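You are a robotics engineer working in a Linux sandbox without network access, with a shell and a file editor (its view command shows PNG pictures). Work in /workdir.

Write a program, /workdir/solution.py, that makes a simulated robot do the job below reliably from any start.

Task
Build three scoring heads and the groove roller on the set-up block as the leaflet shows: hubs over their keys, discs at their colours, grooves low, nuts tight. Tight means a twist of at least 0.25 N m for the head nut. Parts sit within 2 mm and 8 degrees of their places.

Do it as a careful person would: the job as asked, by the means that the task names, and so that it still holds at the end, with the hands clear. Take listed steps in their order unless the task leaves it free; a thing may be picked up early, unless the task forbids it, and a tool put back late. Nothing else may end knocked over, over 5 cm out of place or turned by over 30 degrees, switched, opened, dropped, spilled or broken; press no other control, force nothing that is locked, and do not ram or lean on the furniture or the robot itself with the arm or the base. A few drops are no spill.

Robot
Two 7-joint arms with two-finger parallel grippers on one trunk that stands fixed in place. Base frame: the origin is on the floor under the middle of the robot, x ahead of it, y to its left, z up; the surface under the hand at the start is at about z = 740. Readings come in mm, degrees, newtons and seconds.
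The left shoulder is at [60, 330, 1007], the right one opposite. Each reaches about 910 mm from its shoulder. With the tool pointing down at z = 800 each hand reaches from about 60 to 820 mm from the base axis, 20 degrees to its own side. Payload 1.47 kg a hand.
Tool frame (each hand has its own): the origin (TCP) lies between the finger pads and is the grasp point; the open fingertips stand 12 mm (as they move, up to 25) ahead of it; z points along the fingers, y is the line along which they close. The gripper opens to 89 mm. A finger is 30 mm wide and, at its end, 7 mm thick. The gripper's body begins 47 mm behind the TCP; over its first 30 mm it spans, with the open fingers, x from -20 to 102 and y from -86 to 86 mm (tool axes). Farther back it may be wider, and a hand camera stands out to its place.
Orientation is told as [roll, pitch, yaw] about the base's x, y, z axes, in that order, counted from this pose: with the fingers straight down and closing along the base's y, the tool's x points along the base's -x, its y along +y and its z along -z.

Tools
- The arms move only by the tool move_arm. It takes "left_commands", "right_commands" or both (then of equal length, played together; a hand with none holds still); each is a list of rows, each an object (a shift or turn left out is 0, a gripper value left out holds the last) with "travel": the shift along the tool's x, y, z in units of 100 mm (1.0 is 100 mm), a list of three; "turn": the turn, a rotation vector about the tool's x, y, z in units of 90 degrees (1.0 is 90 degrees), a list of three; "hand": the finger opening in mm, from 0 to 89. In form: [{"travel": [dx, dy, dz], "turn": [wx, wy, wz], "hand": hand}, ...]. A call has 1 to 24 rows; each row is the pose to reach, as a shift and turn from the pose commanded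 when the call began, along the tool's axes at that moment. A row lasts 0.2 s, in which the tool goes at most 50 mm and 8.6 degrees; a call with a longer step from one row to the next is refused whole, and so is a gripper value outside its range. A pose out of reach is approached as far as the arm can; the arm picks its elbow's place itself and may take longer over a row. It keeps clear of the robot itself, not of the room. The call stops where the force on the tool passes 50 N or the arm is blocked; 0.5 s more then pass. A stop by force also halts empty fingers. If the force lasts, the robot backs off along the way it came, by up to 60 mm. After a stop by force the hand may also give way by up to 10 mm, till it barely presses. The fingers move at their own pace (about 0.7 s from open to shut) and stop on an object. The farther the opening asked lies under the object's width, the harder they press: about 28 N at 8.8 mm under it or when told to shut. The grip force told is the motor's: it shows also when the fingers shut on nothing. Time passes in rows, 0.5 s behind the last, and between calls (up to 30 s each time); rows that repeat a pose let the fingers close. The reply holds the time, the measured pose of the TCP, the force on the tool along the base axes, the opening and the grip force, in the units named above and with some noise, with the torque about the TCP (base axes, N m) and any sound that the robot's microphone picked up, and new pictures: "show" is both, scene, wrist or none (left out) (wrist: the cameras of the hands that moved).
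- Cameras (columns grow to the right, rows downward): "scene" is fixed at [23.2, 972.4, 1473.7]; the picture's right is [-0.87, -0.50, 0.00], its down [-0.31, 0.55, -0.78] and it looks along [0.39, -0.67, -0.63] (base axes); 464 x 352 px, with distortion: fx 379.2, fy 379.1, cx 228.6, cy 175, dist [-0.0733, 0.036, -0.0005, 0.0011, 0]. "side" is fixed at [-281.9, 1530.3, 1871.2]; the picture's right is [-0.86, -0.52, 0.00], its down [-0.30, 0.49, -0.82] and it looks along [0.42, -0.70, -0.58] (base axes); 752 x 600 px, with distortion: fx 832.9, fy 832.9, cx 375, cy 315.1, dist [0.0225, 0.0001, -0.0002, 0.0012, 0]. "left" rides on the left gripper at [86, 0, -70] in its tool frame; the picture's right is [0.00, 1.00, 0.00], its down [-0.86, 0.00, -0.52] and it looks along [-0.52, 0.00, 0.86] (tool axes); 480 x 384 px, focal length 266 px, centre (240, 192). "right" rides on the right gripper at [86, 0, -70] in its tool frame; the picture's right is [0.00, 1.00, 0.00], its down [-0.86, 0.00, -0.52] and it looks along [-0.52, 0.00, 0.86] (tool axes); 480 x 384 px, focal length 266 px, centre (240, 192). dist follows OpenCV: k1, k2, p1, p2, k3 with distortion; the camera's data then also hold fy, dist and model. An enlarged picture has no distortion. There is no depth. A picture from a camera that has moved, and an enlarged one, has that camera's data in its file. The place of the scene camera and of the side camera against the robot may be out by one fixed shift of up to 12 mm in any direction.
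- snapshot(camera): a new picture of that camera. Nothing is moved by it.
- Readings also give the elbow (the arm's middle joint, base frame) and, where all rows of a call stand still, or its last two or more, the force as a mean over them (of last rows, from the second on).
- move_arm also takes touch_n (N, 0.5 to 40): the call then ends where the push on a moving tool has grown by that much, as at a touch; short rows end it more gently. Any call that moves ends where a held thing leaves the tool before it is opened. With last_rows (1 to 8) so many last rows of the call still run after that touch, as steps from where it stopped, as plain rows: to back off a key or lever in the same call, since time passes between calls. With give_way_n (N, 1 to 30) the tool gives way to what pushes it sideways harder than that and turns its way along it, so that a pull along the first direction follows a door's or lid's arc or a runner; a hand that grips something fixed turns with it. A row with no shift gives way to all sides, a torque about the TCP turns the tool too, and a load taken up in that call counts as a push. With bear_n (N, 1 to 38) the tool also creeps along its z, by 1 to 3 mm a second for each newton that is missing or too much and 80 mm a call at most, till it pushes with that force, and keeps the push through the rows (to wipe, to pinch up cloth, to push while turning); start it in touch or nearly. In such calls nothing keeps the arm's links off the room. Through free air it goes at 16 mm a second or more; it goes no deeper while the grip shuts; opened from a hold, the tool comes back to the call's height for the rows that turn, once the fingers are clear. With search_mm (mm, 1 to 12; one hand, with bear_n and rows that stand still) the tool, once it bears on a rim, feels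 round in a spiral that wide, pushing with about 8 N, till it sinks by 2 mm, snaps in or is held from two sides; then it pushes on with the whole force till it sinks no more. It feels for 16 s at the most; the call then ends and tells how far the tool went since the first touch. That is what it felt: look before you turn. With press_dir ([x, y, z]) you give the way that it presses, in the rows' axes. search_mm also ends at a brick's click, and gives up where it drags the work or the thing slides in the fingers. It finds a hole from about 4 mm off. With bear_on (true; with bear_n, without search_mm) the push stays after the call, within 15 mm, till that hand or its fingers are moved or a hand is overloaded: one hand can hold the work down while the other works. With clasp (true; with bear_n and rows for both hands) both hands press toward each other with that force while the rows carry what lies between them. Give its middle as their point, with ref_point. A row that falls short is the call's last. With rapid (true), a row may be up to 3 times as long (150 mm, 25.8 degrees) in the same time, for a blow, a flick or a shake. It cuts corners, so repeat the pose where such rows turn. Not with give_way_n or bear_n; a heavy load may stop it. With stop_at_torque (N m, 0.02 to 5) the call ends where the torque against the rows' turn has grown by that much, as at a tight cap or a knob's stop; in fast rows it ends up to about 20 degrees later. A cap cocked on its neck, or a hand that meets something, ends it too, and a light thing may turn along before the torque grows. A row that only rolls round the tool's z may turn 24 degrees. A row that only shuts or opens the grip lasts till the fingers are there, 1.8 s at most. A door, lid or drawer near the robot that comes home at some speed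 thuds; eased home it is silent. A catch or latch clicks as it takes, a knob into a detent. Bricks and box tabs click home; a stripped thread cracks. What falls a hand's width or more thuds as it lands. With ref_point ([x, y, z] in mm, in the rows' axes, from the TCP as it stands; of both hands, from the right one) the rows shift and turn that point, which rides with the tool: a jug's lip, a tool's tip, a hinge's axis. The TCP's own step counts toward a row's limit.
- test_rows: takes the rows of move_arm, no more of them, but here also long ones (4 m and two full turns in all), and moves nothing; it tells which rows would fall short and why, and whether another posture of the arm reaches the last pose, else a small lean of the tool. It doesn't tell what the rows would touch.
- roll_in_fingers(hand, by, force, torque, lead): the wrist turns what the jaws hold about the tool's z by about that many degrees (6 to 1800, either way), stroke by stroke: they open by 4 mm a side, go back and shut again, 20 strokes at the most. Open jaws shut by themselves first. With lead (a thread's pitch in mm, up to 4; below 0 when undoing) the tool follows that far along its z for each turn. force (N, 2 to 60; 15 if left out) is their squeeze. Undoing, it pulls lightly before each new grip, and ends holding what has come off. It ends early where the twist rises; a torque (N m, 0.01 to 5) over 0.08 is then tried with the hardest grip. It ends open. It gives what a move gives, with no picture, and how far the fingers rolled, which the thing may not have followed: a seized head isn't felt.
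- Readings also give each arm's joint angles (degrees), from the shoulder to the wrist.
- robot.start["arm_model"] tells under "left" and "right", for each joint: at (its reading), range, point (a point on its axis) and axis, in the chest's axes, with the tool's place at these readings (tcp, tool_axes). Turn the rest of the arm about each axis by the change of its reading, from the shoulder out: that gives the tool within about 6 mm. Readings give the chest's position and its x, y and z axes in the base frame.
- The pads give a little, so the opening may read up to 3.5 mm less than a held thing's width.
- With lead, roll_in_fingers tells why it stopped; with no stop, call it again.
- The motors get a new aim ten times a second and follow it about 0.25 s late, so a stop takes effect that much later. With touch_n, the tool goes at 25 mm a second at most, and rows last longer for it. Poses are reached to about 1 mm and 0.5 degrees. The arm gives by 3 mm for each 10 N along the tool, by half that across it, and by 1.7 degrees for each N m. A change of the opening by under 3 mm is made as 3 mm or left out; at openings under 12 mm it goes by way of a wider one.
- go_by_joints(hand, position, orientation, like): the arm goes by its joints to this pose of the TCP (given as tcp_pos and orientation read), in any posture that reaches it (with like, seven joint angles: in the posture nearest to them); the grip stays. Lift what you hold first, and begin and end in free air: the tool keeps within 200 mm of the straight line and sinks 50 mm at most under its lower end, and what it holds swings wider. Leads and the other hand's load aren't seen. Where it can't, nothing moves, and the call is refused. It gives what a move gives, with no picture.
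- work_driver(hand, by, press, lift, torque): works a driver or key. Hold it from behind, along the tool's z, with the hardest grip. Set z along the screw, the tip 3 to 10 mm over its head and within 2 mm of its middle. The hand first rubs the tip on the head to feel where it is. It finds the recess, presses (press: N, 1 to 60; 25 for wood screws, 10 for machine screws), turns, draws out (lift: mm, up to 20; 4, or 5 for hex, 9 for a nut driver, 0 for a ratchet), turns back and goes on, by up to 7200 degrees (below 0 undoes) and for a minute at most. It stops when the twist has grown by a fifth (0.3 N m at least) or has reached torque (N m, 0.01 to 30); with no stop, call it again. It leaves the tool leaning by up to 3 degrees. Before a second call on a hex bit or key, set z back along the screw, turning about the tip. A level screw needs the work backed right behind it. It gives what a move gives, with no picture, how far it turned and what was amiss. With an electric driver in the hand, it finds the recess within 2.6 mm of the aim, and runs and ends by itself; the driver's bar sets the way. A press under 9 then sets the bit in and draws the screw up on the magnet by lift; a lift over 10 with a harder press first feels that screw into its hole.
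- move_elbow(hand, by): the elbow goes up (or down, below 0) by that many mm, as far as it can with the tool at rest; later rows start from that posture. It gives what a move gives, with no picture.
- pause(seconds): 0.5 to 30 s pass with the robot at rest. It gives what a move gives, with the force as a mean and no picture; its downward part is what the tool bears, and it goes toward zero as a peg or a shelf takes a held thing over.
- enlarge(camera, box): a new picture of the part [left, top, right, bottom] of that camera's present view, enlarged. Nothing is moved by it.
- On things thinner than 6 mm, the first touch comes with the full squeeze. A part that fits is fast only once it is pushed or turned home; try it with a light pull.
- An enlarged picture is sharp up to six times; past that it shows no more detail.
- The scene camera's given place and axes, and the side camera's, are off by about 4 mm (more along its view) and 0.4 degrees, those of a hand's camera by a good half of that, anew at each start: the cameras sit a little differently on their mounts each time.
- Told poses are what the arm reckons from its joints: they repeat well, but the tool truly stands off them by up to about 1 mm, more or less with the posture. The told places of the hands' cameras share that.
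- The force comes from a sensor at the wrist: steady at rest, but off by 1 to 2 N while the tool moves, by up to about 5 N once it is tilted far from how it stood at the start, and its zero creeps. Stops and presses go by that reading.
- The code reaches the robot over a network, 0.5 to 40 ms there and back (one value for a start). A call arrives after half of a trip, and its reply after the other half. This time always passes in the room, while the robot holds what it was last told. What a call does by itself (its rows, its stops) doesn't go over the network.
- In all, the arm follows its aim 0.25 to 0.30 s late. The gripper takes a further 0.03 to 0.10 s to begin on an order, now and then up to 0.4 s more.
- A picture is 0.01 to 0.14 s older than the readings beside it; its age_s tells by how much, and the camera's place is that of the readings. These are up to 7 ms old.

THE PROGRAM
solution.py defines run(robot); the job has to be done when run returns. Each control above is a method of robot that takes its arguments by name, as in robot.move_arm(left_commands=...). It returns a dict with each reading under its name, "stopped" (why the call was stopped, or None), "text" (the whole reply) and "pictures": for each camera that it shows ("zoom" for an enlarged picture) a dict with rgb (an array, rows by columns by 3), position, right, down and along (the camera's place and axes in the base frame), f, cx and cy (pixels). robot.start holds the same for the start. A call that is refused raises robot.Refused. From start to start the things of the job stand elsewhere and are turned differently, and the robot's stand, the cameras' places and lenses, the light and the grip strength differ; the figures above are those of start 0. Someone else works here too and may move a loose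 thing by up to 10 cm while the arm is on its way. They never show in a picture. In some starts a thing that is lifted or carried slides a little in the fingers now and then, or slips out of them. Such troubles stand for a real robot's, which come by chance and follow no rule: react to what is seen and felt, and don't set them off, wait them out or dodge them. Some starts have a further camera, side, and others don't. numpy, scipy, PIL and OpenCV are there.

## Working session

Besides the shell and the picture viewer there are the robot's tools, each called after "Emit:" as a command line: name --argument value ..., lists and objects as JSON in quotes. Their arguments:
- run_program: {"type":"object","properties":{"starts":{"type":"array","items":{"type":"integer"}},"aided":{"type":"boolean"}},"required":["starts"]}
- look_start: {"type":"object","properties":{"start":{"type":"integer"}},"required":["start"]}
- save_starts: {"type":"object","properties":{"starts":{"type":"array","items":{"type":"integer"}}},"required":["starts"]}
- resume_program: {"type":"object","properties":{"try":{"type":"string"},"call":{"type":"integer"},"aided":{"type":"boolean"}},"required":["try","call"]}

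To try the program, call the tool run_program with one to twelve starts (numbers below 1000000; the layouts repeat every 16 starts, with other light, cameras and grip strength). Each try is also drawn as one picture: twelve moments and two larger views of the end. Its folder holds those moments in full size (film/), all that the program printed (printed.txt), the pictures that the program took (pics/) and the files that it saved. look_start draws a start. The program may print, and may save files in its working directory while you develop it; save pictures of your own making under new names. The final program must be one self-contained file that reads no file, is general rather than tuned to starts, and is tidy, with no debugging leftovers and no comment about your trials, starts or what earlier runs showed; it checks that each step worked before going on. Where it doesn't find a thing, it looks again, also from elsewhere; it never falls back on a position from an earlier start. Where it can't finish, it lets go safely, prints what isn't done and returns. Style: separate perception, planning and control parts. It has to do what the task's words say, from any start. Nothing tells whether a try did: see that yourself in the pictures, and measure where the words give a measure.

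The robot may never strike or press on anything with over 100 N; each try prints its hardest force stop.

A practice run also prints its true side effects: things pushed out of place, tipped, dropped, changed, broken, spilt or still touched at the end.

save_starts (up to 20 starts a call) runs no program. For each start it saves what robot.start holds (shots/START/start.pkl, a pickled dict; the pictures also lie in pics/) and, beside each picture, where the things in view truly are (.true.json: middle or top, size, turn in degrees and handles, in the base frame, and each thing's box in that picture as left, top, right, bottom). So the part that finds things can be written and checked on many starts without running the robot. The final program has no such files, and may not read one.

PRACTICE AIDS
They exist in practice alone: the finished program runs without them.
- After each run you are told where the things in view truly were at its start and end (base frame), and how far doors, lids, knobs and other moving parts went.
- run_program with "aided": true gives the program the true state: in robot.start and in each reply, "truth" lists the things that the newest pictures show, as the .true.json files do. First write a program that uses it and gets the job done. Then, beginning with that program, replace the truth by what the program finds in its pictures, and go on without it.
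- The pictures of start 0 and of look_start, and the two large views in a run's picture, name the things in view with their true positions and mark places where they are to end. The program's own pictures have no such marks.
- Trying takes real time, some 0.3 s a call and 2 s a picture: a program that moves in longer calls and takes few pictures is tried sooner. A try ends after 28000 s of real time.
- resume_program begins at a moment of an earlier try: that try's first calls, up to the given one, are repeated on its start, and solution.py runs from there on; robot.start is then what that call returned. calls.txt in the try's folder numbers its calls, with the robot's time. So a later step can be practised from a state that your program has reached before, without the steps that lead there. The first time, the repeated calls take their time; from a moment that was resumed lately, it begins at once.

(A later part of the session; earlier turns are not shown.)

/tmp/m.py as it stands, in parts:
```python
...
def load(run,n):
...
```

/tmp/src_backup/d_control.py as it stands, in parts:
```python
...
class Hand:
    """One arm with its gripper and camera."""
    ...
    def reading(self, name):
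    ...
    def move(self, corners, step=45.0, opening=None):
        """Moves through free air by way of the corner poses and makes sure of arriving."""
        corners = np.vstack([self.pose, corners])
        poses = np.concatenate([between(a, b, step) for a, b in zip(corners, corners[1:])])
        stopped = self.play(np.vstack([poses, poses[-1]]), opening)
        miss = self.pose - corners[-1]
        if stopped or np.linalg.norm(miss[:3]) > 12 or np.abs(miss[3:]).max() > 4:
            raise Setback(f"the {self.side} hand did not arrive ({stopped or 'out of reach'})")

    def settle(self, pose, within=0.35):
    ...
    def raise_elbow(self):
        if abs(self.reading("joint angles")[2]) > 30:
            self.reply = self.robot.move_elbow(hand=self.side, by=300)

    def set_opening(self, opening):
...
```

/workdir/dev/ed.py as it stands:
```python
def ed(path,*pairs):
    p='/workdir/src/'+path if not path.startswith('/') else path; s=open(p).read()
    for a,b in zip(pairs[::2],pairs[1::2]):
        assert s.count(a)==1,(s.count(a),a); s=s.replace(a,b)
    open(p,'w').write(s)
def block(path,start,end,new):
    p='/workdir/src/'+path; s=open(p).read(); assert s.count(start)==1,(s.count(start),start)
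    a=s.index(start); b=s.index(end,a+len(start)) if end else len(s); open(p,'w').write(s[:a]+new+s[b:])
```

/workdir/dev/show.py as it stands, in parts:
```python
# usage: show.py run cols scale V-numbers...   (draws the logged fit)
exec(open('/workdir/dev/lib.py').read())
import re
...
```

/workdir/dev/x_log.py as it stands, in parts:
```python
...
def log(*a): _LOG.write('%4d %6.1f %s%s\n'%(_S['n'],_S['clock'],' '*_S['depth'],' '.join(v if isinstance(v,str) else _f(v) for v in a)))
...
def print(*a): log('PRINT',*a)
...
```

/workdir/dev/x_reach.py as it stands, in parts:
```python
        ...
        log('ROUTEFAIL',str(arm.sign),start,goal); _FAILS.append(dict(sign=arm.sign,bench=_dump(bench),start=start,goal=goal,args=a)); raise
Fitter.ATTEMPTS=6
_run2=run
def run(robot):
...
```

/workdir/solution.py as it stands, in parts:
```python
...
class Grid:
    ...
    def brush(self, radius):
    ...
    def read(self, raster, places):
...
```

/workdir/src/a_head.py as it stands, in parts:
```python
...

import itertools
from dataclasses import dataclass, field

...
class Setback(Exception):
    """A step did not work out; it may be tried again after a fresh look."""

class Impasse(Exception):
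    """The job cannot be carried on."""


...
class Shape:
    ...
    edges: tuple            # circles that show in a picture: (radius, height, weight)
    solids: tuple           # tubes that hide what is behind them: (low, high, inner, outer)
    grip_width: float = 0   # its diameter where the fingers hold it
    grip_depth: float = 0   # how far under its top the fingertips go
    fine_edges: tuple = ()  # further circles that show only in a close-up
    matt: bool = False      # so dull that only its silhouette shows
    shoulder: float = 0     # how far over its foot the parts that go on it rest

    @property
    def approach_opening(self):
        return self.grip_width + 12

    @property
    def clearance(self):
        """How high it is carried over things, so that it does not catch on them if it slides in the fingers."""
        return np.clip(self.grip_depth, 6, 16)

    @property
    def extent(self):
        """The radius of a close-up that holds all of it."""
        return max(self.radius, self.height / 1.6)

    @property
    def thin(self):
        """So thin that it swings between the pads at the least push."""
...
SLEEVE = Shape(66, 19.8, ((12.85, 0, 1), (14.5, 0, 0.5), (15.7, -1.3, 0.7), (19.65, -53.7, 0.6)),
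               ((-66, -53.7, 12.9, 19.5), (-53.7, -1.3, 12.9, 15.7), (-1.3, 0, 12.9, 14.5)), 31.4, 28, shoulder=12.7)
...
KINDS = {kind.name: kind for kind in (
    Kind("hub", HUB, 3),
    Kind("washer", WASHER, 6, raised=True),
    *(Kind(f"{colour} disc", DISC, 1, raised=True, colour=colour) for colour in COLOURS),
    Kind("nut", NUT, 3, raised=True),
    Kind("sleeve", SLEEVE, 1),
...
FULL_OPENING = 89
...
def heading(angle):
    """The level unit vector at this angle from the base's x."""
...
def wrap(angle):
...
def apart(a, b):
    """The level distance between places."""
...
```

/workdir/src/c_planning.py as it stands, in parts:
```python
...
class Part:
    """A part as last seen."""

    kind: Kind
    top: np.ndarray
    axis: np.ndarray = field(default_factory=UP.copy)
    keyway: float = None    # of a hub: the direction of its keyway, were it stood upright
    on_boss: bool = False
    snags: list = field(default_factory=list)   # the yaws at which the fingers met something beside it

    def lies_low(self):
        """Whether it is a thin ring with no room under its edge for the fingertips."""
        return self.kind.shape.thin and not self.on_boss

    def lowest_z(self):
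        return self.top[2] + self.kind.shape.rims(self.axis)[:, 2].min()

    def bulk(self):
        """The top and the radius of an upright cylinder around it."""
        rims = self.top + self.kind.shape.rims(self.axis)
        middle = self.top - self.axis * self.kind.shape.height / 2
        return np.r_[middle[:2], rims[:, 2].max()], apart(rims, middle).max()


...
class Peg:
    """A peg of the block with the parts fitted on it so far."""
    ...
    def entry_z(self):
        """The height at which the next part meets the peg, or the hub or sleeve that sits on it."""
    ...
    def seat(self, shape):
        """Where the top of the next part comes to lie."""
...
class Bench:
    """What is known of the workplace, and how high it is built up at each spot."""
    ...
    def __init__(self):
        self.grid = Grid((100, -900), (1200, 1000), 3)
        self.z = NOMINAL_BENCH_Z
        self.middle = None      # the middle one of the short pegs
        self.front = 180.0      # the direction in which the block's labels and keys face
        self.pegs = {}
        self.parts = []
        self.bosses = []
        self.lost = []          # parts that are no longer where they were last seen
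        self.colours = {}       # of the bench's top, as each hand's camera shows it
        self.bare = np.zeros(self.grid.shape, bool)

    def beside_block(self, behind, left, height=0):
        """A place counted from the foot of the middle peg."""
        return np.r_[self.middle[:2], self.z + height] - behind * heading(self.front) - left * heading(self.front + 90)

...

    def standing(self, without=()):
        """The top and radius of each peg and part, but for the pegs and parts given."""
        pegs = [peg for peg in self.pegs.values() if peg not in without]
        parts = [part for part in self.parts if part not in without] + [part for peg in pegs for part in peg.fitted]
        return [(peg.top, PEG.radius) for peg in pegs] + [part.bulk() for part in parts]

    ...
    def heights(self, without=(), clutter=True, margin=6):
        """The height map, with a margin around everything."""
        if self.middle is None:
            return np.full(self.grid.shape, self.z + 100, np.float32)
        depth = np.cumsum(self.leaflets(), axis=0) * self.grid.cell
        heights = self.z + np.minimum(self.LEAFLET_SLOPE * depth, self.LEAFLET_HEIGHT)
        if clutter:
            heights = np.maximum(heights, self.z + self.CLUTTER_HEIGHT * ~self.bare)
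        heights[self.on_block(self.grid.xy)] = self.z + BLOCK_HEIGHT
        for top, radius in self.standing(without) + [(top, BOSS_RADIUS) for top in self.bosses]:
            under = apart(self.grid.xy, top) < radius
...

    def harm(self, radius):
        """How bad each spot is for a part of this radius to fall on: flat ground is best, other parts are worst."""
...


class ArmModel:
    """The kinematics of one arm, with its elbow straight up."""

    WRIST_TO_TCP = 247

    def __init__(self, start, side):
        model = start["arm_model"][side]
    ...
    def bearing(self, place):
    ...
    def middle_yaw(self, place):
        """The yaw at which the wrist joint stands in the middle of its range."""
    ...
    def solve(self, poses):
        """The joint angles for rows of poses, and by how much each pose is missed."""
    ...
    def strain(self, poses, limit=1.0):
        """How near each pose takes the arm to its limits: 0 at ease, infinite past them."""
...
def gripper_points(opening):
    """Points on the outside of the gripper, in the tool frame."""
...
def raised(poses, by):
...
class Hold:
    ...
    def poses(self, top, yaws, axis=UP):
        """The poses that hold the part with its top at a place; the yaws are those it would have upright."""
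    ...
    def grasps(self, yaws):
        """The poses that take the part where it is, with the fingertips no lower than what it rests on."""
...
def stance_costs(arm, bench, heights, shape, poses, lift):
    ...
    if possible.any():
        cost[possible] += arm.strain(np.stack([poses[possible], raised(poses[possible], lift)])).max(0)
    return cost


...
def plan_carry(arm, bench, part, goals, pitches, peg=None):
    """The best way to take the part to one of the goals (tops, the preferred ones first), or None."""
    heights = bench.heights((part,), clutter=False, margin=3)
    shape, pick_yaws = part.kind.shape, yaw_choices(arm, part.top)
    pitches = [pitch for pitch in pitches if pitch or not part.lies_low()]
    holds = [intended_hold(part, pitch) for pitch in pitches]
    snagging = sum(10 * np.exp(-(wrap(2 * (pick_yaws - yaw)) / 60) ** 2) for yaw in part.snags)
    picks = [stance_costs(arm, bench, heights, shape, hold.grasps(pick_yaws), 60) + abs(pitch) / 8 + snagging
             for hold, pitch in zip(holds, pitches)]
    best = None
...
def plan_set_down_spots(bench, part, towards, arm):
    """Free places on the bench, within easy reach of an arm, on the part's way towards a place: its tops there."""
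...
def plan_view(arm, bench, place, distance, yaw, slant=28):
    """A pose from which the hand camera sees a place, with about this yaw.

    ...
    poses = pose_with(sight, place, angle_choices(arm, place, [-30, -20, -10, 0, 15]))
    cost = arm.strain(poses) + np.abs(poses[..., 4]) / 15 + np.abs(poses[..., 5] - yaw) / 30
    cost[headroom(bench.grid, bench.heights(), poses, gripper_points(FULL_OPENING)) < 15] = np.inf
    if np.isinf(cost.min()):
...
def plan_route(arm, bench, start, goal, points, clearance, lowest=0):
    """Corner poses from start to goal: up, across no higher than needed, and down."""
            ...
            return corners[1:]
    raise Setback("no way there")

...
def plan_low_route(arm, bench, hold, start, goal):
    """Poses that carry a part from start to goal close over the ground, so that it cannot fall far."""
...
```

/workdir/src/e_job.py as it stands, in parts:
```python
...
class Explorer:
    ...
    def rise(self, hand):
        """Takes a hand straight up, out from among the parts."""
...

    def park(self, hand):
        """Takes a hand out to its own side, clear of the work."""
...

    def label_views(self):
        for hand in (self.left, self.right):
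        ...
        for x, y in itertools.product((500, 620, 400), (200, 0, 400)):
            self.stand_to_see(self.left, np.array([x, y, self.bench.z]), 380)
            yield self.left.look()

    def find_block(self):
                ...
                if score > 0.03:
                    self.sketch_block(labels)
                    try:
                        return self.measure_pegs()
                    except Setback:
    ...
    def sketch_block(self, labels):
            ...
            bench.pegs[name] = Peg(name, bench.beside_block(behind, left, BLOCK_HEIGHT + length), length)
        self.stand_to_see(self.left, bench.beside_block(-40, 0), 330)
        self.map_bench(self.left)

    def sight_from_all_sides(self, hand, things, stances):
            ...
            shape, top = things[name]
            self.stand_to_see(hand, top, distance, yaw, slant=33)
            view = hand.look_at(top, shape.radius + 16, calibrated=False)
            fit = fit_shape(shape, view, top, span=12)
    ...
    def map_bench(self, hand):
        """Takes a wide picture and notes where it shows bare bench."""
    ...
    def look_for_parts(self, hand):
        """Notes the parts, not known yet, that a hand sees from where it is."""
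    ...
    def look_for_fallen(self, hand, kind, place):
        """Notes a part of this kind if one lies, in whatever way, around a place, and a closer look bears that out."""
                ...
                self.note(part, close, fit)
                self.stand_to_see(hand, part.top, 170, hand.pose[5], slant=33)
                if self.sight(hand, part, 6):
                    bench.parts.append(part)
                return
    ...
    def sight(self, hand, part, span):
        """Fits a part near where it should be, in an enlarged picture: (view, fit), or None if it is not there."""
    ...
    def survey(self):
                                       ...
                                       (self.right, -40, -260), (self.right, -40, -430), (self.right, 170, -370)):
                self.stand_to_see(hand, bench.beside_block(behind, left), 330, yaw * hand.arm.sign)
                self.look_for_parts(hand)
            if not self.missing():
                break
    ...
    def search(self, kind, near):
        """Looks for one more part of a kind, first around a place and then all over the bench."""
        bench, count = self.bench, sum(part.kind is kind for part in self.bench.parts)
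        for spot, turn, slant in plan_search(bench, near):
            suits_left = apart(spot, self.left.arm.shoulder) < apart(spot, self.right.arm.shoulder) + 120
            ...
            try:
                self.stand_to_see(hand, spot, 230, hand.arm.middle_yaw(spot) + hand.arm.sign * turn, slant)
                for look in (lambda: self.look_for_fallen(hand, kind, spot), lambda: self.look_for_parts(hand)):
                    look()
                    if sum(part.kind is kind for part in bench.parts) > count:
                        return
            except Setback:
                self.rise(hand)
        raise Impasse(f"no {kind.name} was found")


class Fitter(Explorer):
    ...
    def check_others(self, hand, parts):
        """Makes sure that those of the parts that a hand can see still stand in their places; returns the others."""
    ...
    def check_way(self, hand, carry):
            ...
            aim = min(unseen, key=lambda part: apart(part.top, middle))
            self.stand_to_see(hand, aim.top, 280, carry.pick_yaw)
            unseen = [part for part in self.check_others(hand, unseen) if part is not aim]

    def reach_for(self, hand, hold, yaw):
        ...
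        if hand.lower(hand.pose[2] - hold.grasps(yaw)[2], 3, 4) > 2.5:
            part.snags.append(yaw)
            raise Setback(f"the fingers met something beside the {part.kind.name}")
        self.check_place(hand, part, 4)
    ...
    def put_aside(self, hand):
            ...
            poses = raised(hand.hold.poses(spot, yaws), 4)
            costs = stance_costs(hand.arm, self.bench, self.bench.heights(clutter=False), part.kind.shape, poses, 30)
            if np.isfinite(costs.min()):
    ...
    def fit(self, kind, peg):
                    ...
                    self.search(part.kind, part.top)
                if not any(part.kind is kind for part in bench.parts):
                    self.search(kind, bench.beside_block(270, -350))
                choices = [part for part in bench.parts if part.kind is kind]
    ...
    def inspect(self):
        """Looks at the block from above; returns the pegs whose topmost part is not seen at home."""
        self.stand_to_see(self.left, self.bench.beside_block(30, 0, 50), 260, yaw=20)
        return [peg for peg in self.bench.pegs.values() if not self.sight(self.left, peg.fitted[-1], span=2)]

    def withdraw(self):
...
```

View /tmp/a.png

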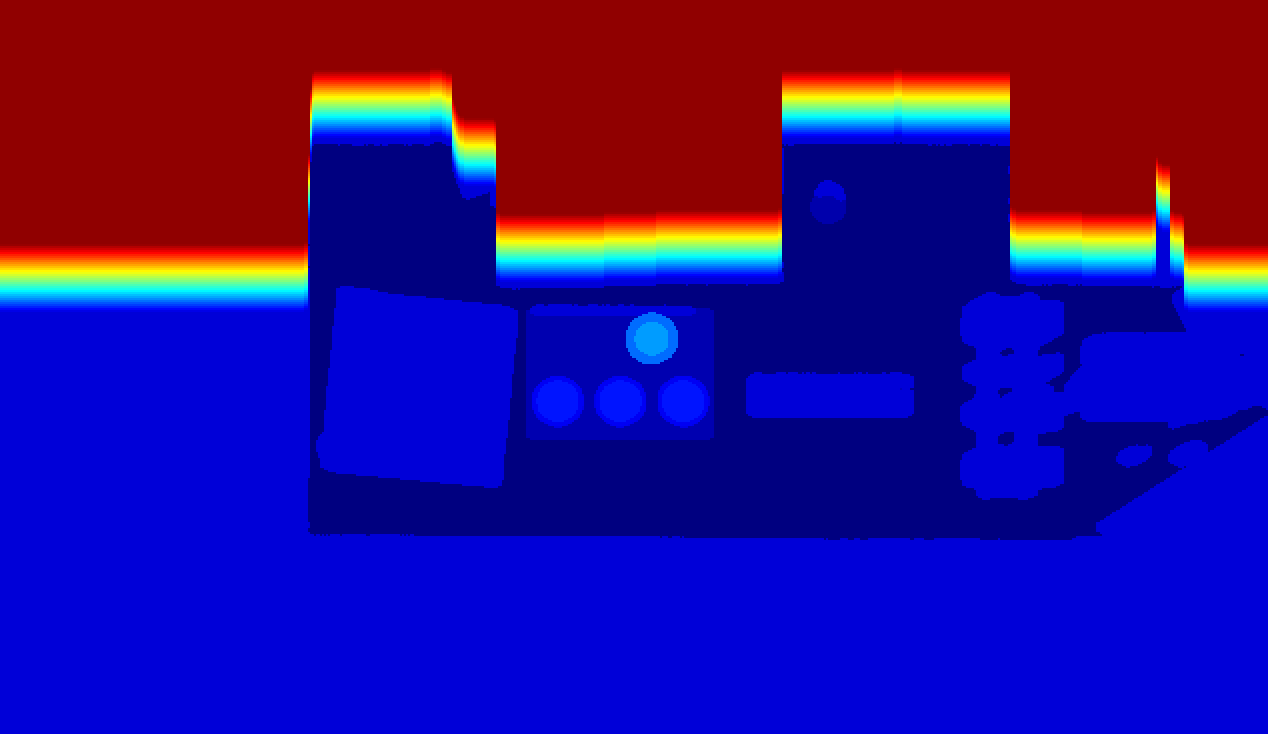

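```bash
cd /workdir && cat > /tmp/e.py <<'EOF'
exec(open('dev/ed.py').read())
ed('a_head.py',
'''class Impasse(Exception):''',
'''class Unreachable(Setback):
    """A hand cannot get to a pose."""


class Impasse(Exception):''',
"import itertools\n","import contextlib\nimport itertools\n")
ed('c_planning.py',
"    snags: list = field(default_factory=list)   # the yaws at which the fingers met something beside it\n","",
"        self.colours = {}       # of","        self.shunned = []       # poses that a hand did not get to\n        self.colours = {}       # of",
'''    def standing(self, without=()):''',
'''    def leaflet_heights(self):
        depth = np.cumsum(self.leaflets(), axis=0) * self.grid.cell
        return np.float32(self.z + np.minimum(self.LEAFLET_SLOPE * depth, self.LEAFLET_HEIGHT))

    def standing(self, without=()):''',
'''        depth = np.cumsum(self.leaflets(), axis=0) * self.grid.cell
        heights = self.z + np.minimum(self.LEAFLET_SLOPE * depth, self.LEAFLET_HEIGHT)
''',
'''        heights = self.leaflet_heights()
''',
'''    def harm(self, radius):''',
'''    def grip_heights(self, without=()):
        """The height map for choosing a grip: close around the parts, but wider around the leaflets than routes go."""
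        leaflets = cv2.dilate(self.leaflet_heights(), self.grid.brush(15))
        return np.maximum(self.heights(without, clutter=False, margin=3), leaflets)

    def misgivings(self, poses):
        """The extra cost of poses that are like those that did not work out."""
        return sum(10 * np.exp(-(apart(poses, pose) / 50) ** 2 - (wrap(poses[..., 5] - pose[5]) / 30) ** 2)
                   for pose in self.shunned)

    def harm(self, radius):''',
'''    WRIST_TO_TCP = 247
''',
'''    WRIST_TO_TCP = 247
    UPRIGHT_REACH = 465     # how far out the hand is, at the shoulder's height, when the upper arm stands upright
''',
'''        cost[possible] += arm.strain(np.stack([poses[possible], raised(poses[possible], lift)])).max(0)
    return cost
''',
'''        cost[possible] += arm.strain(np.stack([poses[possible], raised(poses[possible], lift)])).max(0)
    return cost + bench.misgivings(poses)
''',
"    heights = bench.heights((part,), clutter=False, margin=3)\n","    heights = bench.grip_heights((part,))\n",
"    snagging = sum(10 * np.exp(-(wrap(2 * (pick_yaws - yaw)) / 60) ** 2) for yaw in part.snags)\n","",
" + abs(pitch) / 8 + snagging\n"," + abs(pitch) / 8\n",
"    cost = arm.strain(poses) + np.abs(poses[..., 4]) / 15 + np.abs(poses[..., 5] - yaw) / 30\n",
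"    cost = arm.strain(poses) + bench.misgivings(poses) + np.abs(poses[..., 4]) / 15 + np.abs(poses[..., 5] - yaw) / 30\n",
'raise Setback("no way there")','raise Unreachable("no way there")')
ed('d_control.py',
'''        miss = self.pose - corners[-1]
        if stopped or np.linalg.norm(miss[:3]) > 12 or np.abs(miss[3:]).max() > 4:
            raise Setback(f"the {self.side} hand did not arrive ({stopped or 'out of reach'})")
''',
'''        if stopped:
            raise Setback(stopped)
        miss = self.pose - corners[-1]
        if np.linalg.norm(miss[:3]) > 12 or np.abs(miss[3:]).max() > 4:
            raise Unreachable(f"the {self.side} hand fell short")
''',
'''    @property
    def opening(self):
        return float(self.reading("opening"))
''',
'''    @property
    def opening(self):
        return float(self.reading("opening"))

    @property
    def twist(self):
        """How far the upper arm is turned about itself, away from the posture that the plans count on."""
        return abs(self.reading("joint angles")[2])
''',
'''        if abs(self.reading("joint angles")[2]) > 30:
            self.reply = self.robot.move_elbow(hand=self.side, by=300)
''',
'''        if self.twist > 30:
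            self.reply = self.robot.move_elbow(hand=self.side, by=300)

    def untwist(self):
        """Turns the upper arm back by its joints. If the robot refuses, the arm still reaches most places."""
        with contextlib.suppress(self.robot.Refused):
            self.reply = self.robot.go_by_joints(hand=self.side, position=self.reading("tcp_pos").tolist(),
                                                 orientation=self.reading("orientation").tolist(),
                                                 like=self.arm.solve(self.pose[None])[0][0].tolist())
''')
block('e_job.py','    def park(self, hand):','    def label_views(self):',
'''    def fly(self, hand, goal, opening=None):
        """Takes an empty hand to a pose, high over everything."""
        points = gripper_points(max(hand.opening, opening or 0))
        route = plan_route(hand.arm, self.bench, hand.pose, goal, points, 15, self.bench.z + SLEEVE.height)
        hand.move(route, opening=opening)

    def park(self, hand):
        """Takes a hand out to its own side, clear of the work."""
        outward = 40 * hand.arm.sign
        place = hand.arm.shoulder + 360 * heading(outward)
        pose = np.r_[place[:2], self.bench.z + 220, 0, 0, outward + 45 * hand.arm.sign]
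        if apart(hand.pose, pose) > 20:
            hand.move(plan_route(hand.arm, self.bench, hand.pose, pose, gripper_points(FULL_OPENING), 30))

    def correct_posture(self, hand):
        """Raises the elbow. An upper arm that stays twisted is turned back where that hardly moves the hand."""
        hand.raise_elbow()
        if hand.twist > 70:
            place = hand.arm.shoulder + hand.arm.UPRIGHT_REACH * heading(hand.arm.bearing(hand.pose))
            self.fly(hand, np.r_[place[:2], self.bench.z + 220, 0, 0, hand.pose[5]])
            hand.raise_elbow()
            hand.untwist()

    def travel(self, hand, goal, opening=None):
        """Takes a hand to a pose, with the other out of its way; close over the ground if it holds a part."""
        other = self.right if hand is self.left else self.left
        if hand.arm.sign * (goal[1] - other.pose[1]) < 420:
            self.park(other)
        try:
            if hand.hold:
                hand.move(plan_low_route(hand.arm, self.bench, hand.hold, hand.pose, goal), step=15)
            else:
                self.correct_posture(hand)
                self.fly(hand, goal, opening)
        except Unreachable:
            self.bench.shunned.append(goal)
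            raise

    def stand_to_see(self, hand, place, distance, yaw=0, slant=28):
        """Takes a hand's camera to where it sees a place, if need be from another side; tells whether it got there."""
        for _ in range(2):
            try:
                self.travel(hand, plan_view(hand.arm, self.bench, place, distance, yaw, slant), FULL_OPENING)
                return True
            except Setback:
                self.rise(hand)
        return False

''')
ed('e_job.py',
'''            self.stand_to_see(self.left, np.array([x, y, self.bench.z]), 380)
            yield self.left.look()
''',
'''            if self.stand_to_see(self.left, np.array([x, y, self.bench.z]), 380):
                yield self.left.look()
''',
'''        self.stand_to_see(self.left, bench.beside_block(-40, 0), 330)
        self.map_bench(self.left)
''',
'''        if not self.stand_to_see(self.left, bench.beside_block(-40, 0), 330):
            raise Setback("the block cannot be seen from above")
        self.map_bench(self.left)
''',
'''                    self.sketch_block(labels)
                    try:
                        return''',
'''                    try:
                        self.sketch_block(labels)
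                        return''',
'''            self.stand_to_see(hand, top, distance, yaw, slant=33)
            view =''',
'''            if not self.stand_to_see(hand, top, distance, yaw, slant=33):
                continue
            view =''',
'''                self.stand_to_see(hand, part.top, 170, hand.pose[5], slant=33)
                if self.sight(hand, part, 6):
''',
'''                if self.stand_to_see(hand, part.top, 170, hand.pose[5], slant=33) and self.sight(hand, part, 6):
''',
'''                self.stand_to_see(hand, bench.beside_block(behind, left), 330, yaw * hand.arm.sign)
                self.look_for_parts(hand)
''',
'''                if self.stand_to_see(hand, bench.beside_block(behind, left), 330, yaw * hand.arm.sign):
                    self.look_for_parts(hand)
''',
'''            try:
                self.stand_to_see(hand, spot, 230, hand.arm.middle_yaw(spot) + hand.arm.sign * turn, slant)
                for look in (lambda: self.look_for_fallen(hand, kind, spot), lambda: self.look_for_parts(hand)):
                    look()
                    if sum(part.kind is kind for part in bench.parts) > count:
                        return
            except Setback:
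                self.rise(hand)
''',
'''            if not self.stand_to_see(hand, spot, 230, hand.arm.middle_yaw(spot) + hand.arm.sign * turn, slant):
                continue
            self.look_for_fallen(hand, kind, spot)
            if bench.count(kind) == count:
                self.look_for_parts(hand)
            if bench.count(kind) > count:
                return
''',
"        bench, count = self.bench, sum(part.kind is kind for part in self.bench.parts)\n",
"        bench, count = self.bench, self.bench.count(kind)\n",
"                if not any(part.kind is kind for part in bench.parts):\n","                if not bench.count(kind):\n",
'''            self.stand_to_see(hand, aim.top, 280, carry.pick_yaw)
            unseen = [part for part in self.check_others(hand, unseen) if part is not aim]
''',
'''            if self.stand_to_see(hand, aim.top, 280, carry.pick_yaw):
                unseen = self.check_others(hand, unseen)
            unseen = [part for part in unseen if part is not aim]
''',
"            part.snags.append(yaw)\n","            self.bench.shunned += list(hold.grasps(yaw + np.array([0, 180])))\n",
"self.bench.heights(clutter=False), part.kind.shape","self.bench.grip_heights(), part.kind.shape",
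'''        self.stand_to_see(self.left, self.bench.beside_block(30, 0, 50), 260, yaw=20)
        return [peg for peg in self.bench.pegs.values() if not self.sight(self.left, peg.fitted[-1], span=2)]
''',
'''        in_view = self.stand_to_see(self.left, self.bench.beside_block(30, 0, 50), 260, yaw=20)
        return [peg for peg in self.bench.pegs.values() if not (in_view and self.sight(self.left, peg.fitted[-1], 2))]
''')
ed('c_planning.py',
'''    def beside_block(self, behind, left, height=0):''',
'''    def count(self, kind):
        """How many loose parts of a kind are known."""
        return sum(part.kind is kind for part in self.parts)

    def beside_block(self, behind, left, height=0):''')
EOF
python3 /tmp/e.py && ./build.sh && awk 'length>120{print FNR": "length}' solution.py; grep -n "snag\|stand_to_see" solution.py
cat > /tmp/mc.py <<'EOF'
import pickle,sys,numpy as np,importlib,time,itertools
sys.path[:0]=['/workdir','/workdir/dev']; sys.dont_write_bytecode=True
S=importlib.import_module(sys.argv[1]); globals().update(vars(S))
from multiprocessing import Pool
d=pickle.load(open('/workdir/runs/032_start311/moves.pkl','rb'))
def bench_of(b):
    B=Bench(); B.z,B.middle,B.front,B.bare,B.bosses=b['z'],b['middle'],b['front'],b['bare'].copy(),b['bosses']
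    B.pegs={n:Peg(n,t,l,[Part(KINDS[k],q) for k,q in f]) for n,(t,l,f) in b['pegs'].items()}
    return B
arms={s:ArmModel(d['start'],s) for s in('left','right')}
def trial(a):
    kind,x,y=a
    B=bench_of(d['fails'][0]['bench']); k=KINDS[kind]; sh=k.shape
    B.pegs['tall'].fitted=B.pegs['tall'].fitted[:('sleeve','roller','collar').index(kind)]
    part=Part(k,np.array([x,y,B.z+sh.height])); B.parts=[part]; peg=B.pegs['tall']
    c=plan_carry(arms['left'],B,part,[peg.seat(sh)],(0,-8,-15,8),peg); side='left'; direct=c is not None
    if c is None:
        spots=plan_set_down_spots(B,part,peg.top,arms['left'])
        cs={s:plan_carry(arms[s],B,part,spots,(0,-8,-15,8,20,30,38,45)) for s in ('right','left')}
        side=min(cs,key=lambda s:cs[s].cost if cs[s] else np.inf); c=cs[side]
    if c is None: return 'x'
    arm=arms[side]; park=np.r_[arm.shoulder[:2]+360*heading(40*arm.sign)[:2],B.z+220,0,0,85*arm.sign]
    g=c.hold.grasps(c.pick_yaw)
    try: plan_route(arm,B,park,raised(g,sh.grip_depth+22),gripper_points(89),15,B.z+66)
    except Setback: return 'R'
    B.parts=[]
    goal=c.hold.poses(np.r_[peg.top[:2],peg.entry_z()+sh.height+sh.clearance+3],c.goal_yaw) if direct else raised(c.hold.poses(c.goal,c.goal_yaw),sh.clearance+4)
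    try: plan_low_route(arm,B,c.hold,raised(g,8),goal)
    except Setback: return 'C'
    return '.' if direct else 'o'
xs=range(950,700,-20); ys=range(-200,-470,-20)
with Pool() as P:
    for kind in ('collar','roller','sleeve'):
        r=np.array(P.map(trial,[(kind,x,y) for x in xs for y in ys])).reshape(len(xs),-1)
        print(kind); [print(x,' '.join(row)) for x,row in zip(xs,r)]
EOF
nproc; export OMP_NUM_THREADS=1 OPENBLAS_NUM_THREADS=1; timeout 550 python3 /tmp/mc.py solution
```

```text
1249:    def stand_to_see(self, hand, place, distance, yaw=0, slant=28):
1263:            if self.stand_to_see(self.left, np.array([x, y, self.bench.z]), 380):
1287:        if not self.stand_to_see(self.left, bench.beside_block(-40, 0), 330):
1296:            if not self.stand_to_see(hand, top, distance, yaw, slant=33):
1410:                if self.stand_to_see(hand, part.top, 170, hand.pose[5], slant=33) and self.sight(hand, part, 6):
1452:                if self.stand_to_see(hand, bench.beside_block(behind, left), 330, yaw * hand.arm.sign):
1464:            if not self.stand_to_see(hand, spot, 230, hand.arm.middle_yaw(spot) + hand.arm.sign * turn, slant):
1496:            if self.stand_to_see(hand, aim.top, 280, carry.pick_yaw):
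1711:        in_view = self.stand_to_see(self.left, self.bench.beside_block(30, 0, 50), 260, yaw=20)
2Traceback (most recent call last):
  File "/tmp/mc.py", line 34, in <module>
    r=np.array(P.map(trial,[(kind,x,y) for x in xs for y in ys])).reshape(len(xs),-1)
               ~~~~~^^^^^^^^^^^^^^^^^^^^^^^^^^^^^^^^^^^^^^^^^^^^
    return self._map_async(func, iterable, mapstar, chunksize).get()
           ~~~~~~~~~~~~~~~~~~~~~~~~~~~~~~~~~~~~~~~~~~~~~~~~~~~~~~~^^
    raise self._value
    put(task)
    ~~~^^^^^^
    self._send_bytes(_ForkingPickler.dumps(obj))
                     ~~~~~~~~~~~~~~~~~~~~~^^^^^
    cls(buf, protocol).dump(obj)
    ~~~~~~~~~~~~~~~~~~~~~~~^^^^^
_pickle.PicklingError: Can't pickle <function trial at 0x7f782d1ee980>: attribute lookup trial on solution failed
```

```bash
cd /workdir && sed -i 's/globals().update(vars(S))/globals().update({k:v for k,v in vars(S).items() if not k.startswith("__")})/' /tmp/mc.py && export OMP_NUM_THREADS=1 OPENBLAS_NUM_THREADS=1; time timeout 570 python3 /tmp/mc.py solution
```

```text
collar
950 x x x x x x x x x x x x x x
930 x x x o o o o o o o o x x x
910 x x o o o o o o o o o o o x
890 x x o o o o o o o o o o o x
870 x x o o o o o o o o o o o x
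850 x x o o o o o o o o o o o o
830 x o o o o o o o o o o o o o
810 x o o o o o o o o o o o o o
790 o o o o o o o o o o o o o o
770 o o o o o o o o o o o o o o
750 o o o o o o o o o o o o o o
730 o o o o o o o o o o o o o o
710 o o o o o o o o o o o o o o
roller
950 x x x x x x x x x x x x x x
930 x x x x x o o o o x x x x x
910 x x o o o o o o o o o o o x
890 x x o o o o o o o o o o o x
870 x x o o o o o o o o o o o x
850 x x o o o o o o o o o o o o
830 x o o o o o o o o o o o o o
810 x o o o o o o o o o o o o o
790 o o o o o o o o o o o o o o
770 o o o o o o o o o o o o o o
750 o o o o o o o o o o o o o o
730 o o o o o o o o o o o o o o
710 o o o o o o o o o o o o o o
sleeve
950 x x x x x x x x x x x x x x
930 x x o R o o o o o o o o o x
910 x x o R o o o o o o o o o x
890 x x o o o o o o o o o o R x
870 x x o o o o o o o o o o o x
850 x o o o o o o o o o o o o o
830 x o o o o o o o o o o o o o
810 x o o o o o o o o o o o o o
790 o o o o o o o o o o o o o o
770 o o o o o o o o o o o o o o
750 o o o o o o o o o o o o o o
730 o o o o o o o o o o o o o o
710 o o o o o o o o o o o o o o
real	5m10.561s
user	9m55.618s
sys	0m10.836s
```

```bash
cd /workdir && python3 - <<'EOF'
exec(open('dev/ed.py').read())
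ed('c_planning.py',"self.grid.brush(15))","self.grid.brush(9))")
ed('/workdir/dev/x_reach.py',"Fitter.ATTEMPTS=6\n","""_ut=Hand.untwist
def _untwist(self):
    log('UNTWIST',self.side,self.pose,self.reading('joint angles')); _ut(self); log('  after',self.pose,self.reading('joint angles'))
Hand.untwist=_untwist
""")
EOF
./build.sh dev/x_log.py dev/x_reach.py
```

```text
(no output)
```

Emit:
run_program --starts '[301,311,310]' --aided true

```text
start 301: the program ran to its end; ended at 23 s after 21 calls; force stops 0; side effects: none; picture: runs/033_start301/film.png
truly, at the start (base frame, mm): head hub middle [521.0, 22.0, 754.0], turned -11.0 degrees; head washer middle [511.0, 616.0, 759.0], turned -91.0 degrees; yellow head disc middle [705.0, 515.0, 758.0], turned -91.0 degrees; head washer middle [509.0, 518.0, 759.0], turned -91.0 degrees; head hub middle [520.0, -110.0, 754.0], turned -157.0 degrees; head washer middle [508.0, 420.0, 759.0], turned -91.0 degrees; red head disc middle [704.0, 417.0, 758.0], turned -21.0 degrees; head washer middle [609.0, 614.0, 759.0], turned -91.0 degrees; head hub middle [520.0, -236.0, 754.0], turned -178.0 degrees; head washer middle [607.0, 516.0, 759.0], turned -91.0 degrees; blue head disc middle [707.0, 613.0, 758.0], turned 49.0 degrees; head washer middle [606.0, 418.0, 759.0], turned -91.0 degrees; bearing sleeve middle [531.0, 253.0, 773.0], turned 39.0 degrees; groove roller middle [751.0, -61.0, 760.0], turned -28.0 degrees; end collar middle [872.0, -192.0, 746.0], turned -63.0 degrees; head nut middle [657.0, -6.0, 761.0], turned -95.0 degrees
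truly, at the end (base frame, mm): head hub middle [521.0, 22.0, 754.0], turned -11.0 degrees; head washer middle [511.0, 616.0, 759.0], turned -91.0 degrees; yellow head disc middle [705.0, 515.0, 758.0], turned -91.0 degrees; head washer middle [509.0, 518.0, 759.0], turned -91.0 degrees; head hub middle [520.0, -110.0, 754.0], turned -157.0 degrees; head washer middle [508.0, 420.0, 759.0], turned -91.0 degrees; red head disc middle [704.0, 417.0, 758.0], turned -21.0 degrees; head washer middle [609.0, 614.0, 759.0], turned -91.0 degrees; head hub middle [520.0, -236.0, 754.0], turned -178.0 degrees; head washer middle [607.0, 516.0, 759.0], turned -91.0 degrees; blue head disc middle [707.0, 613.0, 758.0], turned 49.0 degrees; head washer middle [606.0, 418.0, 759.0], turned -91.0 degrees; bearing sleeve middle [531.0, 253.0, 773.0], turned 39.0 degrees; groove roller middle [751.0, -61.0, 760.0], turned -28.0 degrees; end collar middle [872.0, -192.0, 746.0], turned -63.0 degrees; head nut middle [657.0, -6.0, 761.0], turned -95.0 degrees

start 311: the program ran to its end; ended at 1390 s after 659 calls; force stops 0; side effects: none; picture: runs/033_start311/film.png
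truly, at the start (base frame, mm): head hub middle [461.0, -114.0, 754.0], turned 137.0 degrees; head washer middle [524.0, 475.0, 759.0], turned -95.0 degrees; yellow head disc middle [710.0, 359.0, 758.0], turned -95.0 degrees; head washer middle [515.0, 377.0, 759.0], turned -95.0 degrees; head hub middle [464.0, -202.0, 754.0], turned -143.0 degrees; head washer middle [506.0, 280.0, 759.0], turned -95.0 degrees; red head disc middle [701.0, 261.0, 758.0], turned -25.0 degrees; head washer middle [622.0, 465.0, 759.0], turned -95.0 degrees; head hub middle [489.0, -336.0, 754.0], turned -145.0 degrees; head washer middle [612.0, 368.0, 759.0], turned -95.0 degrees; blue head disc middle [719.0, 456.0, 758.0], turned 45.0 degrees; head washer middle [603.0, 270.0, 759.0], turned -95.0 degrees; bearing sleeve middle [489.0, 12.0, 773.0], turned 137.0 degrees; groove roller middle [699.0, -197.0, 760.0], turned 74.0 degrees; end collar middle [893.0, -242.0, 746.0], turned 68.0 degrees; head nut middle [607.0, -156.0, 761.0], turned -90.0 degrees
truly, at the end (base frame, mm): head hub middle [597.0, 164.0, 768.0], turned -93.0 degrees; head washer middle [597.0, -24.0, 771.0], turned -152.0 degrees; yellow head disc middle [597.0, 164.0, 768.0], turned -120.0 degrees; head washer middle [597.0, 164.0, 771.0], turned -123.0 degrees; head hub middle [597.0, 70.0, 768.0], turned -92.0 degrees; head washer middle [597.0, 70.0, 765.0], turned -117.0 degrees; red head disc middle [597.0, 70.0, 768.0], turned -49.0 degrees; head washer middle [597.0, 70.0, 771.0], turned -138.0 degrees; head hub middle [597.0, -24.0, 768.0], turned -92.0 degrees; head washer middle [597.0, -24.0, 765.0], turned -141.0 degrees; blue head disc middle [597.0, -24.0, 768.0], turned -5.0 degrees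; head washer middle [597.0, 164.0, 765.0], turned -110.0 degrees; bearing sleeve middle [691.0, 23.0, 787.0], turned 138.0 degrees; groove roller middle [691.0, 23.0, 787.0], turned 71.0 degrees; end collar middle [691.0, 23.0, 813.0], turned 84.0 degrees; head nut middle [597.0, 164.0, 777.0], turned -99.0 degrees

start 310: the program ran to its end; ended at 1138 s after 554 calls; force stops 0; side effects: none; picture: runs/033_start310/film.png
truly, at the start (base frame, mm): head hub middle [425.0, -28.0, 754.0], turned 31.0 degrees; head washer middle [400.0, 487.0, 759.0], turned -83.0 degrees; yellow head disc middle [606.0, 414.0, 758.0], turned -83.0 degrees; head washer middle [412.0, 389.0, 759.0], turned -83.0 degrees; head hub middle [417.0, -131.0, 754.0], turned -103.0 degrees; head washer middle [424.0, 292.0, 759.0], turned -83.0 degrees; red head disc middle [618.0, 316.0, 758.0], turned -13.0 degrees; head washer middle [497.0, 499.0, 759.0], turned -83.0 degrees; head hub middle [441.0, -215.0, 754.0], turned 8.0 degrees; head washer middle [509.0, 402.0, 759.0], turned -83.0 degrees; blue head disc middle [594.0, 511.0, 758.0], turned 57.0 degrees; head washer middle [521.0, 304.0, 759.0], turned -83.0 degrees; bearing sleeve middle [816.0, -127.0, 773.0], turned -43.0 degrees; groove roller middle [637.0, -193.0, 760.0], turned -115.0 degrees; end collar middle [611.0, -71.0, 746.0], turned -37.0 degrees; head nut middle [531.0, -92.0, 761.0], turned -91.0 degrees
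truly, at the end (base frame, mm): head hub middle [547.0, 214.0, 768.0], turned -93.0 degrees; head washer middle [547.0, 26.0, 771.0], turned -139.0 degrees; yellow head disc middle [547.0, 214.0, 768.0], turned -105.0 degrees; head washer middle [547.0, 213.0, 771.0], turned -106.0 degrees; head hub middle [547.0, 120.0, 768.0], turned -92.0 degrees; head washer middle [547.0, 120.0, 765.0], turned -98.0 degrees; red head disc middle [547.0, 120.0, 768.0], turned -39.0 degrees; head washer middle [547.0, 120.0, 771.0], turned -130.0 degrees; head hub middle [547.0, 26.0, 768.0], turned -93.0 degrees; head washer middle [547.0, 26.0, 765.0], turned -125.0 degrees; blue head disc middle [547.0, 26.0, 768.0], turned -3.0 degrees; head washer middle [547.0, 214.0, 765.0], turned -90.0 degrees; bearing sleeve middle [641.0, 73.0, 787.0], turned -40.0 degrees; groove roller middle [641.0, 72.0, 787.0], turned -86.0 degrees; end collar middle [642.0, 73.0, 813.0], turned -35.0 degrees; head nut middle [547.0, 214.0, 777.0], turned -105.0 degrees
```

```bash
cd /workdir; cut -c1-400 runs/033_start301/log.txt | head -50; cat runs/033_start301/calls.txt | tr '\n' ';'; echo; for s in 311 310; do echo == $s; grep -E "PRINT|UNTWIST|after|FAIL" runs/033_start$s/log.txt | cut -c1-250; done; python3 - <<'EOF'
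import pickle,numpy as np
np.set_printoptions(precision=1,suppress=True,linewidth=200)
d=pickle.load(open('runs/033_start301/moves.pkl','rb'))
print(d['start']['arm_model']['left']['at'])
for m in d['moves'][:4]:
    print(m['call'],m['side'],m['p0'],m['j0']); print(m['corners']); print(m['p1'],m['j1'])
EOF
```

```text
   2    4.9   ~move_elbow  left hand out of reach, approached as far as the arm can: row 1
   2    4.9 ROUTEFAIL 1 [547.5 299.3 1021.0 0.0 0.0 0.0] [524.2 300.8 960.0 0.0 0.0 0.0]
   3    6.0   ~move_elbow  left hand out of reach, approached as far as the arm can: row 1
   3    6.0 ROUTEFAIL 1 [547.5 299.3 1020.8 0.0 0.0 0.0] [524.2 300.8 960.0 0.0 0.0 0.0]
   4    7.0   ~move_elbow  left hand out of reach, approached as far as the arm can: row 1
   4    7.0 ROUTEFAIL 1 [547.5 299.4 1020.9 0.0 0.0 0.0] [524.3 300.9 960.0 0.0 0.0 0.0]
   5    8.0   ~move_elbow  left hand out of reach, approached as far as the arm can: row 1
   5    8.0 ROUTEFAIL 1 [547.5 299.4 1020.8 0.0 0.0 0.0] [524.3 300.9 960.0 0.0 0.0 0.0]
   6    8.9   ~move_elbow  left hand out of reach, approached as far as the arm can: row 1
   6    8.9 ROUTEFAIL 1 [547.5 299.4 1020.9 0.0 0.0 0.0] [524.3 300.9 960.0 0.0 0.0 0.0]
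   7    9.8   ~move_elbow  left hand out of reach, approached as far as the arm can: row 1
   7    9.8 ROUTEFAIL 1 [547.5 299.4 1020.9 0.0 0.0 0.0] [524.3 300.9 960.0 0.0 0.0 0.0]
   8   10.8   ~move_elbow  left hand out of reach, approached as far as the arm can: row 1
   8   10.8 ROUTEFAIL 1 [547.5 299.4 1020.9 0.0 0.0 0.0] [524.3 300.9 960.0 0.0 0.0 0.0]
   9   11.7   ~move_elbow  left hand out of reach, approached as far as the arm can: row 1
   9   11.7 ROUTEFAIL 1 [547.5 299.4 1020.9 0.0 0.0 0.0] [524.3 300.9 960.0 0.0 0.0 0.0]
  10   12.7   ~move_elbow  left hand out of reach, approached as far as the arm can: row 1
  10   12.7 ROUTEFAIL 1 [547.5 299.4 1020.9 0.0 0.0 0.0] [524.3 300.9 960.0 0.0 0.0 0.0]
  11   13.6   ~move_elbow  left hand out of reach, approached as far as the arm can: row 1
  11   13.6 ROUTEFAIL 1 [547.5 299.4 1020.8 0.0 0.0 0.0] [524.3 300.9 960.0 0.0 0.0 0.0]
  12   14.5   ~move_elbow  left hand out of reach, approached as far as the arm can: row 1
  12   14.5 ROUTEFAIL 1 [547.5 299.4 1020.9 0.0 0.0 0.0] [524.3 300.9 960.0 0.0 0.0 0.0]
  13   15.5   ~move_elbow  left hand out of reach, approached as far as the arm can: row 1
  13   15.5 ROUTEFAIL 1 [547.5 299.4 1020.8 0.0 0.0 0.0] [524.3 300.9 960.0 0.0 0.0 0.0]
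  14   16.4   ~move_elbow  left hand out of reach, approached as far as the arm can: row 1
  14   16.4 ROUTEFAIL 1 [547.5 299.4 1020.9 0.0 0.0 0.0] [524.3 300.9 960.0 0.0 0.0 0.0]
  15   17.3   ~move_elbow  left hand out of reach, approached as far as the arm can: row 1
  15   17.3 ROUTEFAIL 1 [547.5 299.4 1020.9 0.0 0.0 0.0] [524.3 300.9 960.0 0.0 0.0 0.0]
  16   18.3   ~move_elbow  left hand out of reach, approached as far as the arm can: row 1
  16   18.3 ROUTEFAIL 1 [547.5 299.4 1020.9 0.0 0.0 0.0] [524.3 300.9 960.0 0.0 0.0 0.0]
  17   19.2   ~move_elbow  left hand out of reach, approached as far as the arm can: row 1
  17   19.2 ROUTEFAIL 1 [547.5 299.4 1020.9 0.0 0.0 0.0] [524.3 300.9 960.0 0.0 0.0 0.0]
  18   20.1   ~move_elbow  left hand out of reach, approached as far as the arm can: row 1
  18   20.1 ROUTEFAIL 1 [547.5 299.4 1020.9 0.0 0.0 0.0] [524.3 300.9 960.0 0.0 0.0 0.0]
  19   21.1   ~move_elbow  left hand out of reach, approached as far as the arm can: row 1
  19   21.1 ROUTEFAIL 1 [547.5 299.4 1020.9 0.0 0.0 0.0] [524.3 300.9 960.0 0.0 0.0 0.0]
  20   22.0   ~move_elbow  left hand out of reach, approached as far as the arm can: row 1
  20   22.0 ROUTEFAIL 1 [547.5 299.4 1020.9 0.0 0.0 0.0] [524.3 300.9 960.0 0.0 0.0 0.0]
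  21   22.9   ~move_elbow  left hand out of reach, approached as far as the arm can: row 1
  21   22.9 ROUTEFAIL 1 [547.5 299.4 1020.9 0.0 0.0 0.0] [524.3 300.9 960.0 0.0 0.0 0.0]
  21   22.9 PRINT Stopped: Setback('the set-up block was not found'). Not done: hub on the yellow peg, hub on the red peg, hub on the blue peg, washer on the yellow peg, washer on the red peg, washer on the blue peg, yellow disc on the yellow peg, red disc on the red peg, blue disc on the blue peg, washer on the yellow peg, washer on the red peg, washer on the blue peg, nut on the yellow peg, nut 
  21   22.9 >recover  right
  21   22.9 >recover  left
  21   22.9 end
1 3.7 s move_arm;2 4.9 s move_elbow;3 6.0 s move_elbow;4 7.0 s move_elbow;5 8.0 s move_elbow;6 8.9 s move_elbow;7 9.8 s move_elbow;8 10.8 s move_elbow;9 11.7 s move_elbow;10 12.7 s move_elbow;11 13.6 s move_elbow;12 14.5 s move_elbow;13 15.5 s move_elbow;14 16.4 s move_elbow;15 17.3 s move_elbow;16 18.3 s move_elbow;17 19.2 s move_elbow;18 20.1 s move_elbow;19 21.1 s move_elbow;20 22.0 s move_elbow;21 22.9 s move_elbow;
== 311
 368  538.1  PRINT Washer for the blue peg: the washer is not where it should be
 613 1315.5    ROUTEFAIL -1 [334.0 -560.6 958.3 0.1 0.0 -85.1] [886.3 -242.6 802.6 0.0 30.0 -168.9]
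 613 1315.5  PRINT Collar for the tall peg: no way there
 653 1382.6 MOVEFAIL left from [683.8 17.4 851.5 0.5 1.3 -1.2] j [21.2 58.7 12.3 47.1 -10.7 76.4 -150.8] to [593.7 57.3 949.3 0.0 0.0 20.4] got [598.0 63.0 959.2 -0.9 -1.0 20.7] j [20.4 25.0 7.6 85.5 -3.6 68.3 -130.7] model [27.1 26.0 0.0 85.1 0.0 68
 658 1385.7 PRINT All parts are fitted.
== 310
 102  130.2   MOVEFAIL left from [417.5 -130.8 784.9 -0.3 0.2 -11.9] j [29.4 37.9 26.5 99.5 -21.3 47.6 -126.3] to [547.1 119.7 834.5 0.0 -0.2 1.3] got [443.9 50.0 793.5 0.0 -0.1 -4.3] j [8.7 19.0 27.4 126.9 -14.6 36.8 -137.7] model [23.4 20.7 0.0 113
 102  130.2  PRINT Hub for the red peg: stopped in row 20 (left hand): the held thing left the tool; the commanded pose is now the measured one
 160  214.9   MOVEFAIL left from [521.4 304.2 782.1 0.0 0.1 21.7] j [-13.0 17.2 16.0 130.1 -8.4 33.6 -149.1] to [547.8 213.9 807.7 0.0 0.1 11.6] got [521.4 304.1 783.2 0.0 0.2 21.7] j [-13.0 17.1 16.0 130.0 -8.3 33.9 -149.1] model [13.4 19.1 0.0 120.
 160  214.9  PRINT Washer for the yellow peg: stopped in row 1 (left hand): the held thing left the tool; the commanded pose is now the measured one
 553 1134.5 PRINT All parts are fitted.
[108.34, -40.96, -81.17, 103.03, -40.54, 85.82, -146.48]
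1 right [ 420.  -194.4 1011.     0.     0.     0. ] [  80.6  -30.1  -49.7  126.8  -23.4   75.  -138.6]
[[ 420.  -194.4 1011.     0.     0.     0. ]
 [ 377.9 -377.9  985.5    0.     0.   -42.5]
 [ 335.8 -561.4  960.     0.     0.   -85. ]
 [ 335.8 -561.4  960.     0.     0.   -85. ]]
[ 335.5 -561.8  960.     0.2   -0.2  -85. ] [  30.9  -45.7  -58.2  136.3  -39.    75.7 -101.3]
```

```bash
cd /workdir && python3 - <<'EOF'
import pickle,numpy as np,glob
np.set_printoptions(precision=1,suppress=True,linewidth=200)
d=pickle.load(open('runs/033_start311/moves.pkl','rb'))
for m in d['moves']:
    if m['call'] in (653,):
        print(m['call'],m['side'],m['p0'],m['j0']); print(m['corners']); print(m['p1'],m['j1']); print([l for l in m['text'].split('\n') if not l.startswith(('left_','right_','chest'))])
M=[]
for f in glob.glob('runs/03[23]_start31*/moves.pkl'):
    for m in pickle.load(open(f,'rb'))['moves']:
        if 'stopped' not in m['text']: M.append((np.linalg.norm((m['p1']-m['corners'][-1])[:3]),np.abs((m['p1']-m['corners'][-1])[3:]).max(),m['call'],m['held'],'out of reach' in m['text']))
M.sort(reverse=True); print(len(M)); [print('%.1f %.1f'%m[:2],m[2:]) for m in M[:12]]
EOF
```

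```text
653 left [683.8  17.4 851.5   0.5   1.3  -1.2] [  21.2   58.7   12.3   47.1  -10.7   76.4 -150.8]
[[683.8  17.4 851.5   0.5   1.3  -1.2]
 [638.8  37.3 900.4   0.2   0.7   9.6]
 [593.7  57.3 949.3   0.    0.   20.4]
 [593.7  57.3 949.3   0.    0.   20.4]]
[598.   63.  959.2  -0.9  -1.   20.7] [  20.4   25.     7.6   85.5   -3.6   68.3 -130.7]
['clock: 1382.6', "left joints allow a turn about the tool's z of: [50.0, -330.0]"]
673
12.2 1.0 (653, False, False)
5.0 0.4 (521, True, False)
4.6 0.4 (604, True, False)
3.6 0.2 (497, False, False)
3.4 0.3 (280, True, False)
3.4 0.4 (345, False, False)
3.2 0.4 (355, True, False)
3.1 0.3 (584, True, False)
3.0 0.3 (291, True, False)
3.0 0.4 (262, False, False)
2.9 0.3 (632, False, False)
2.9 0.4 (118, False, False)
```

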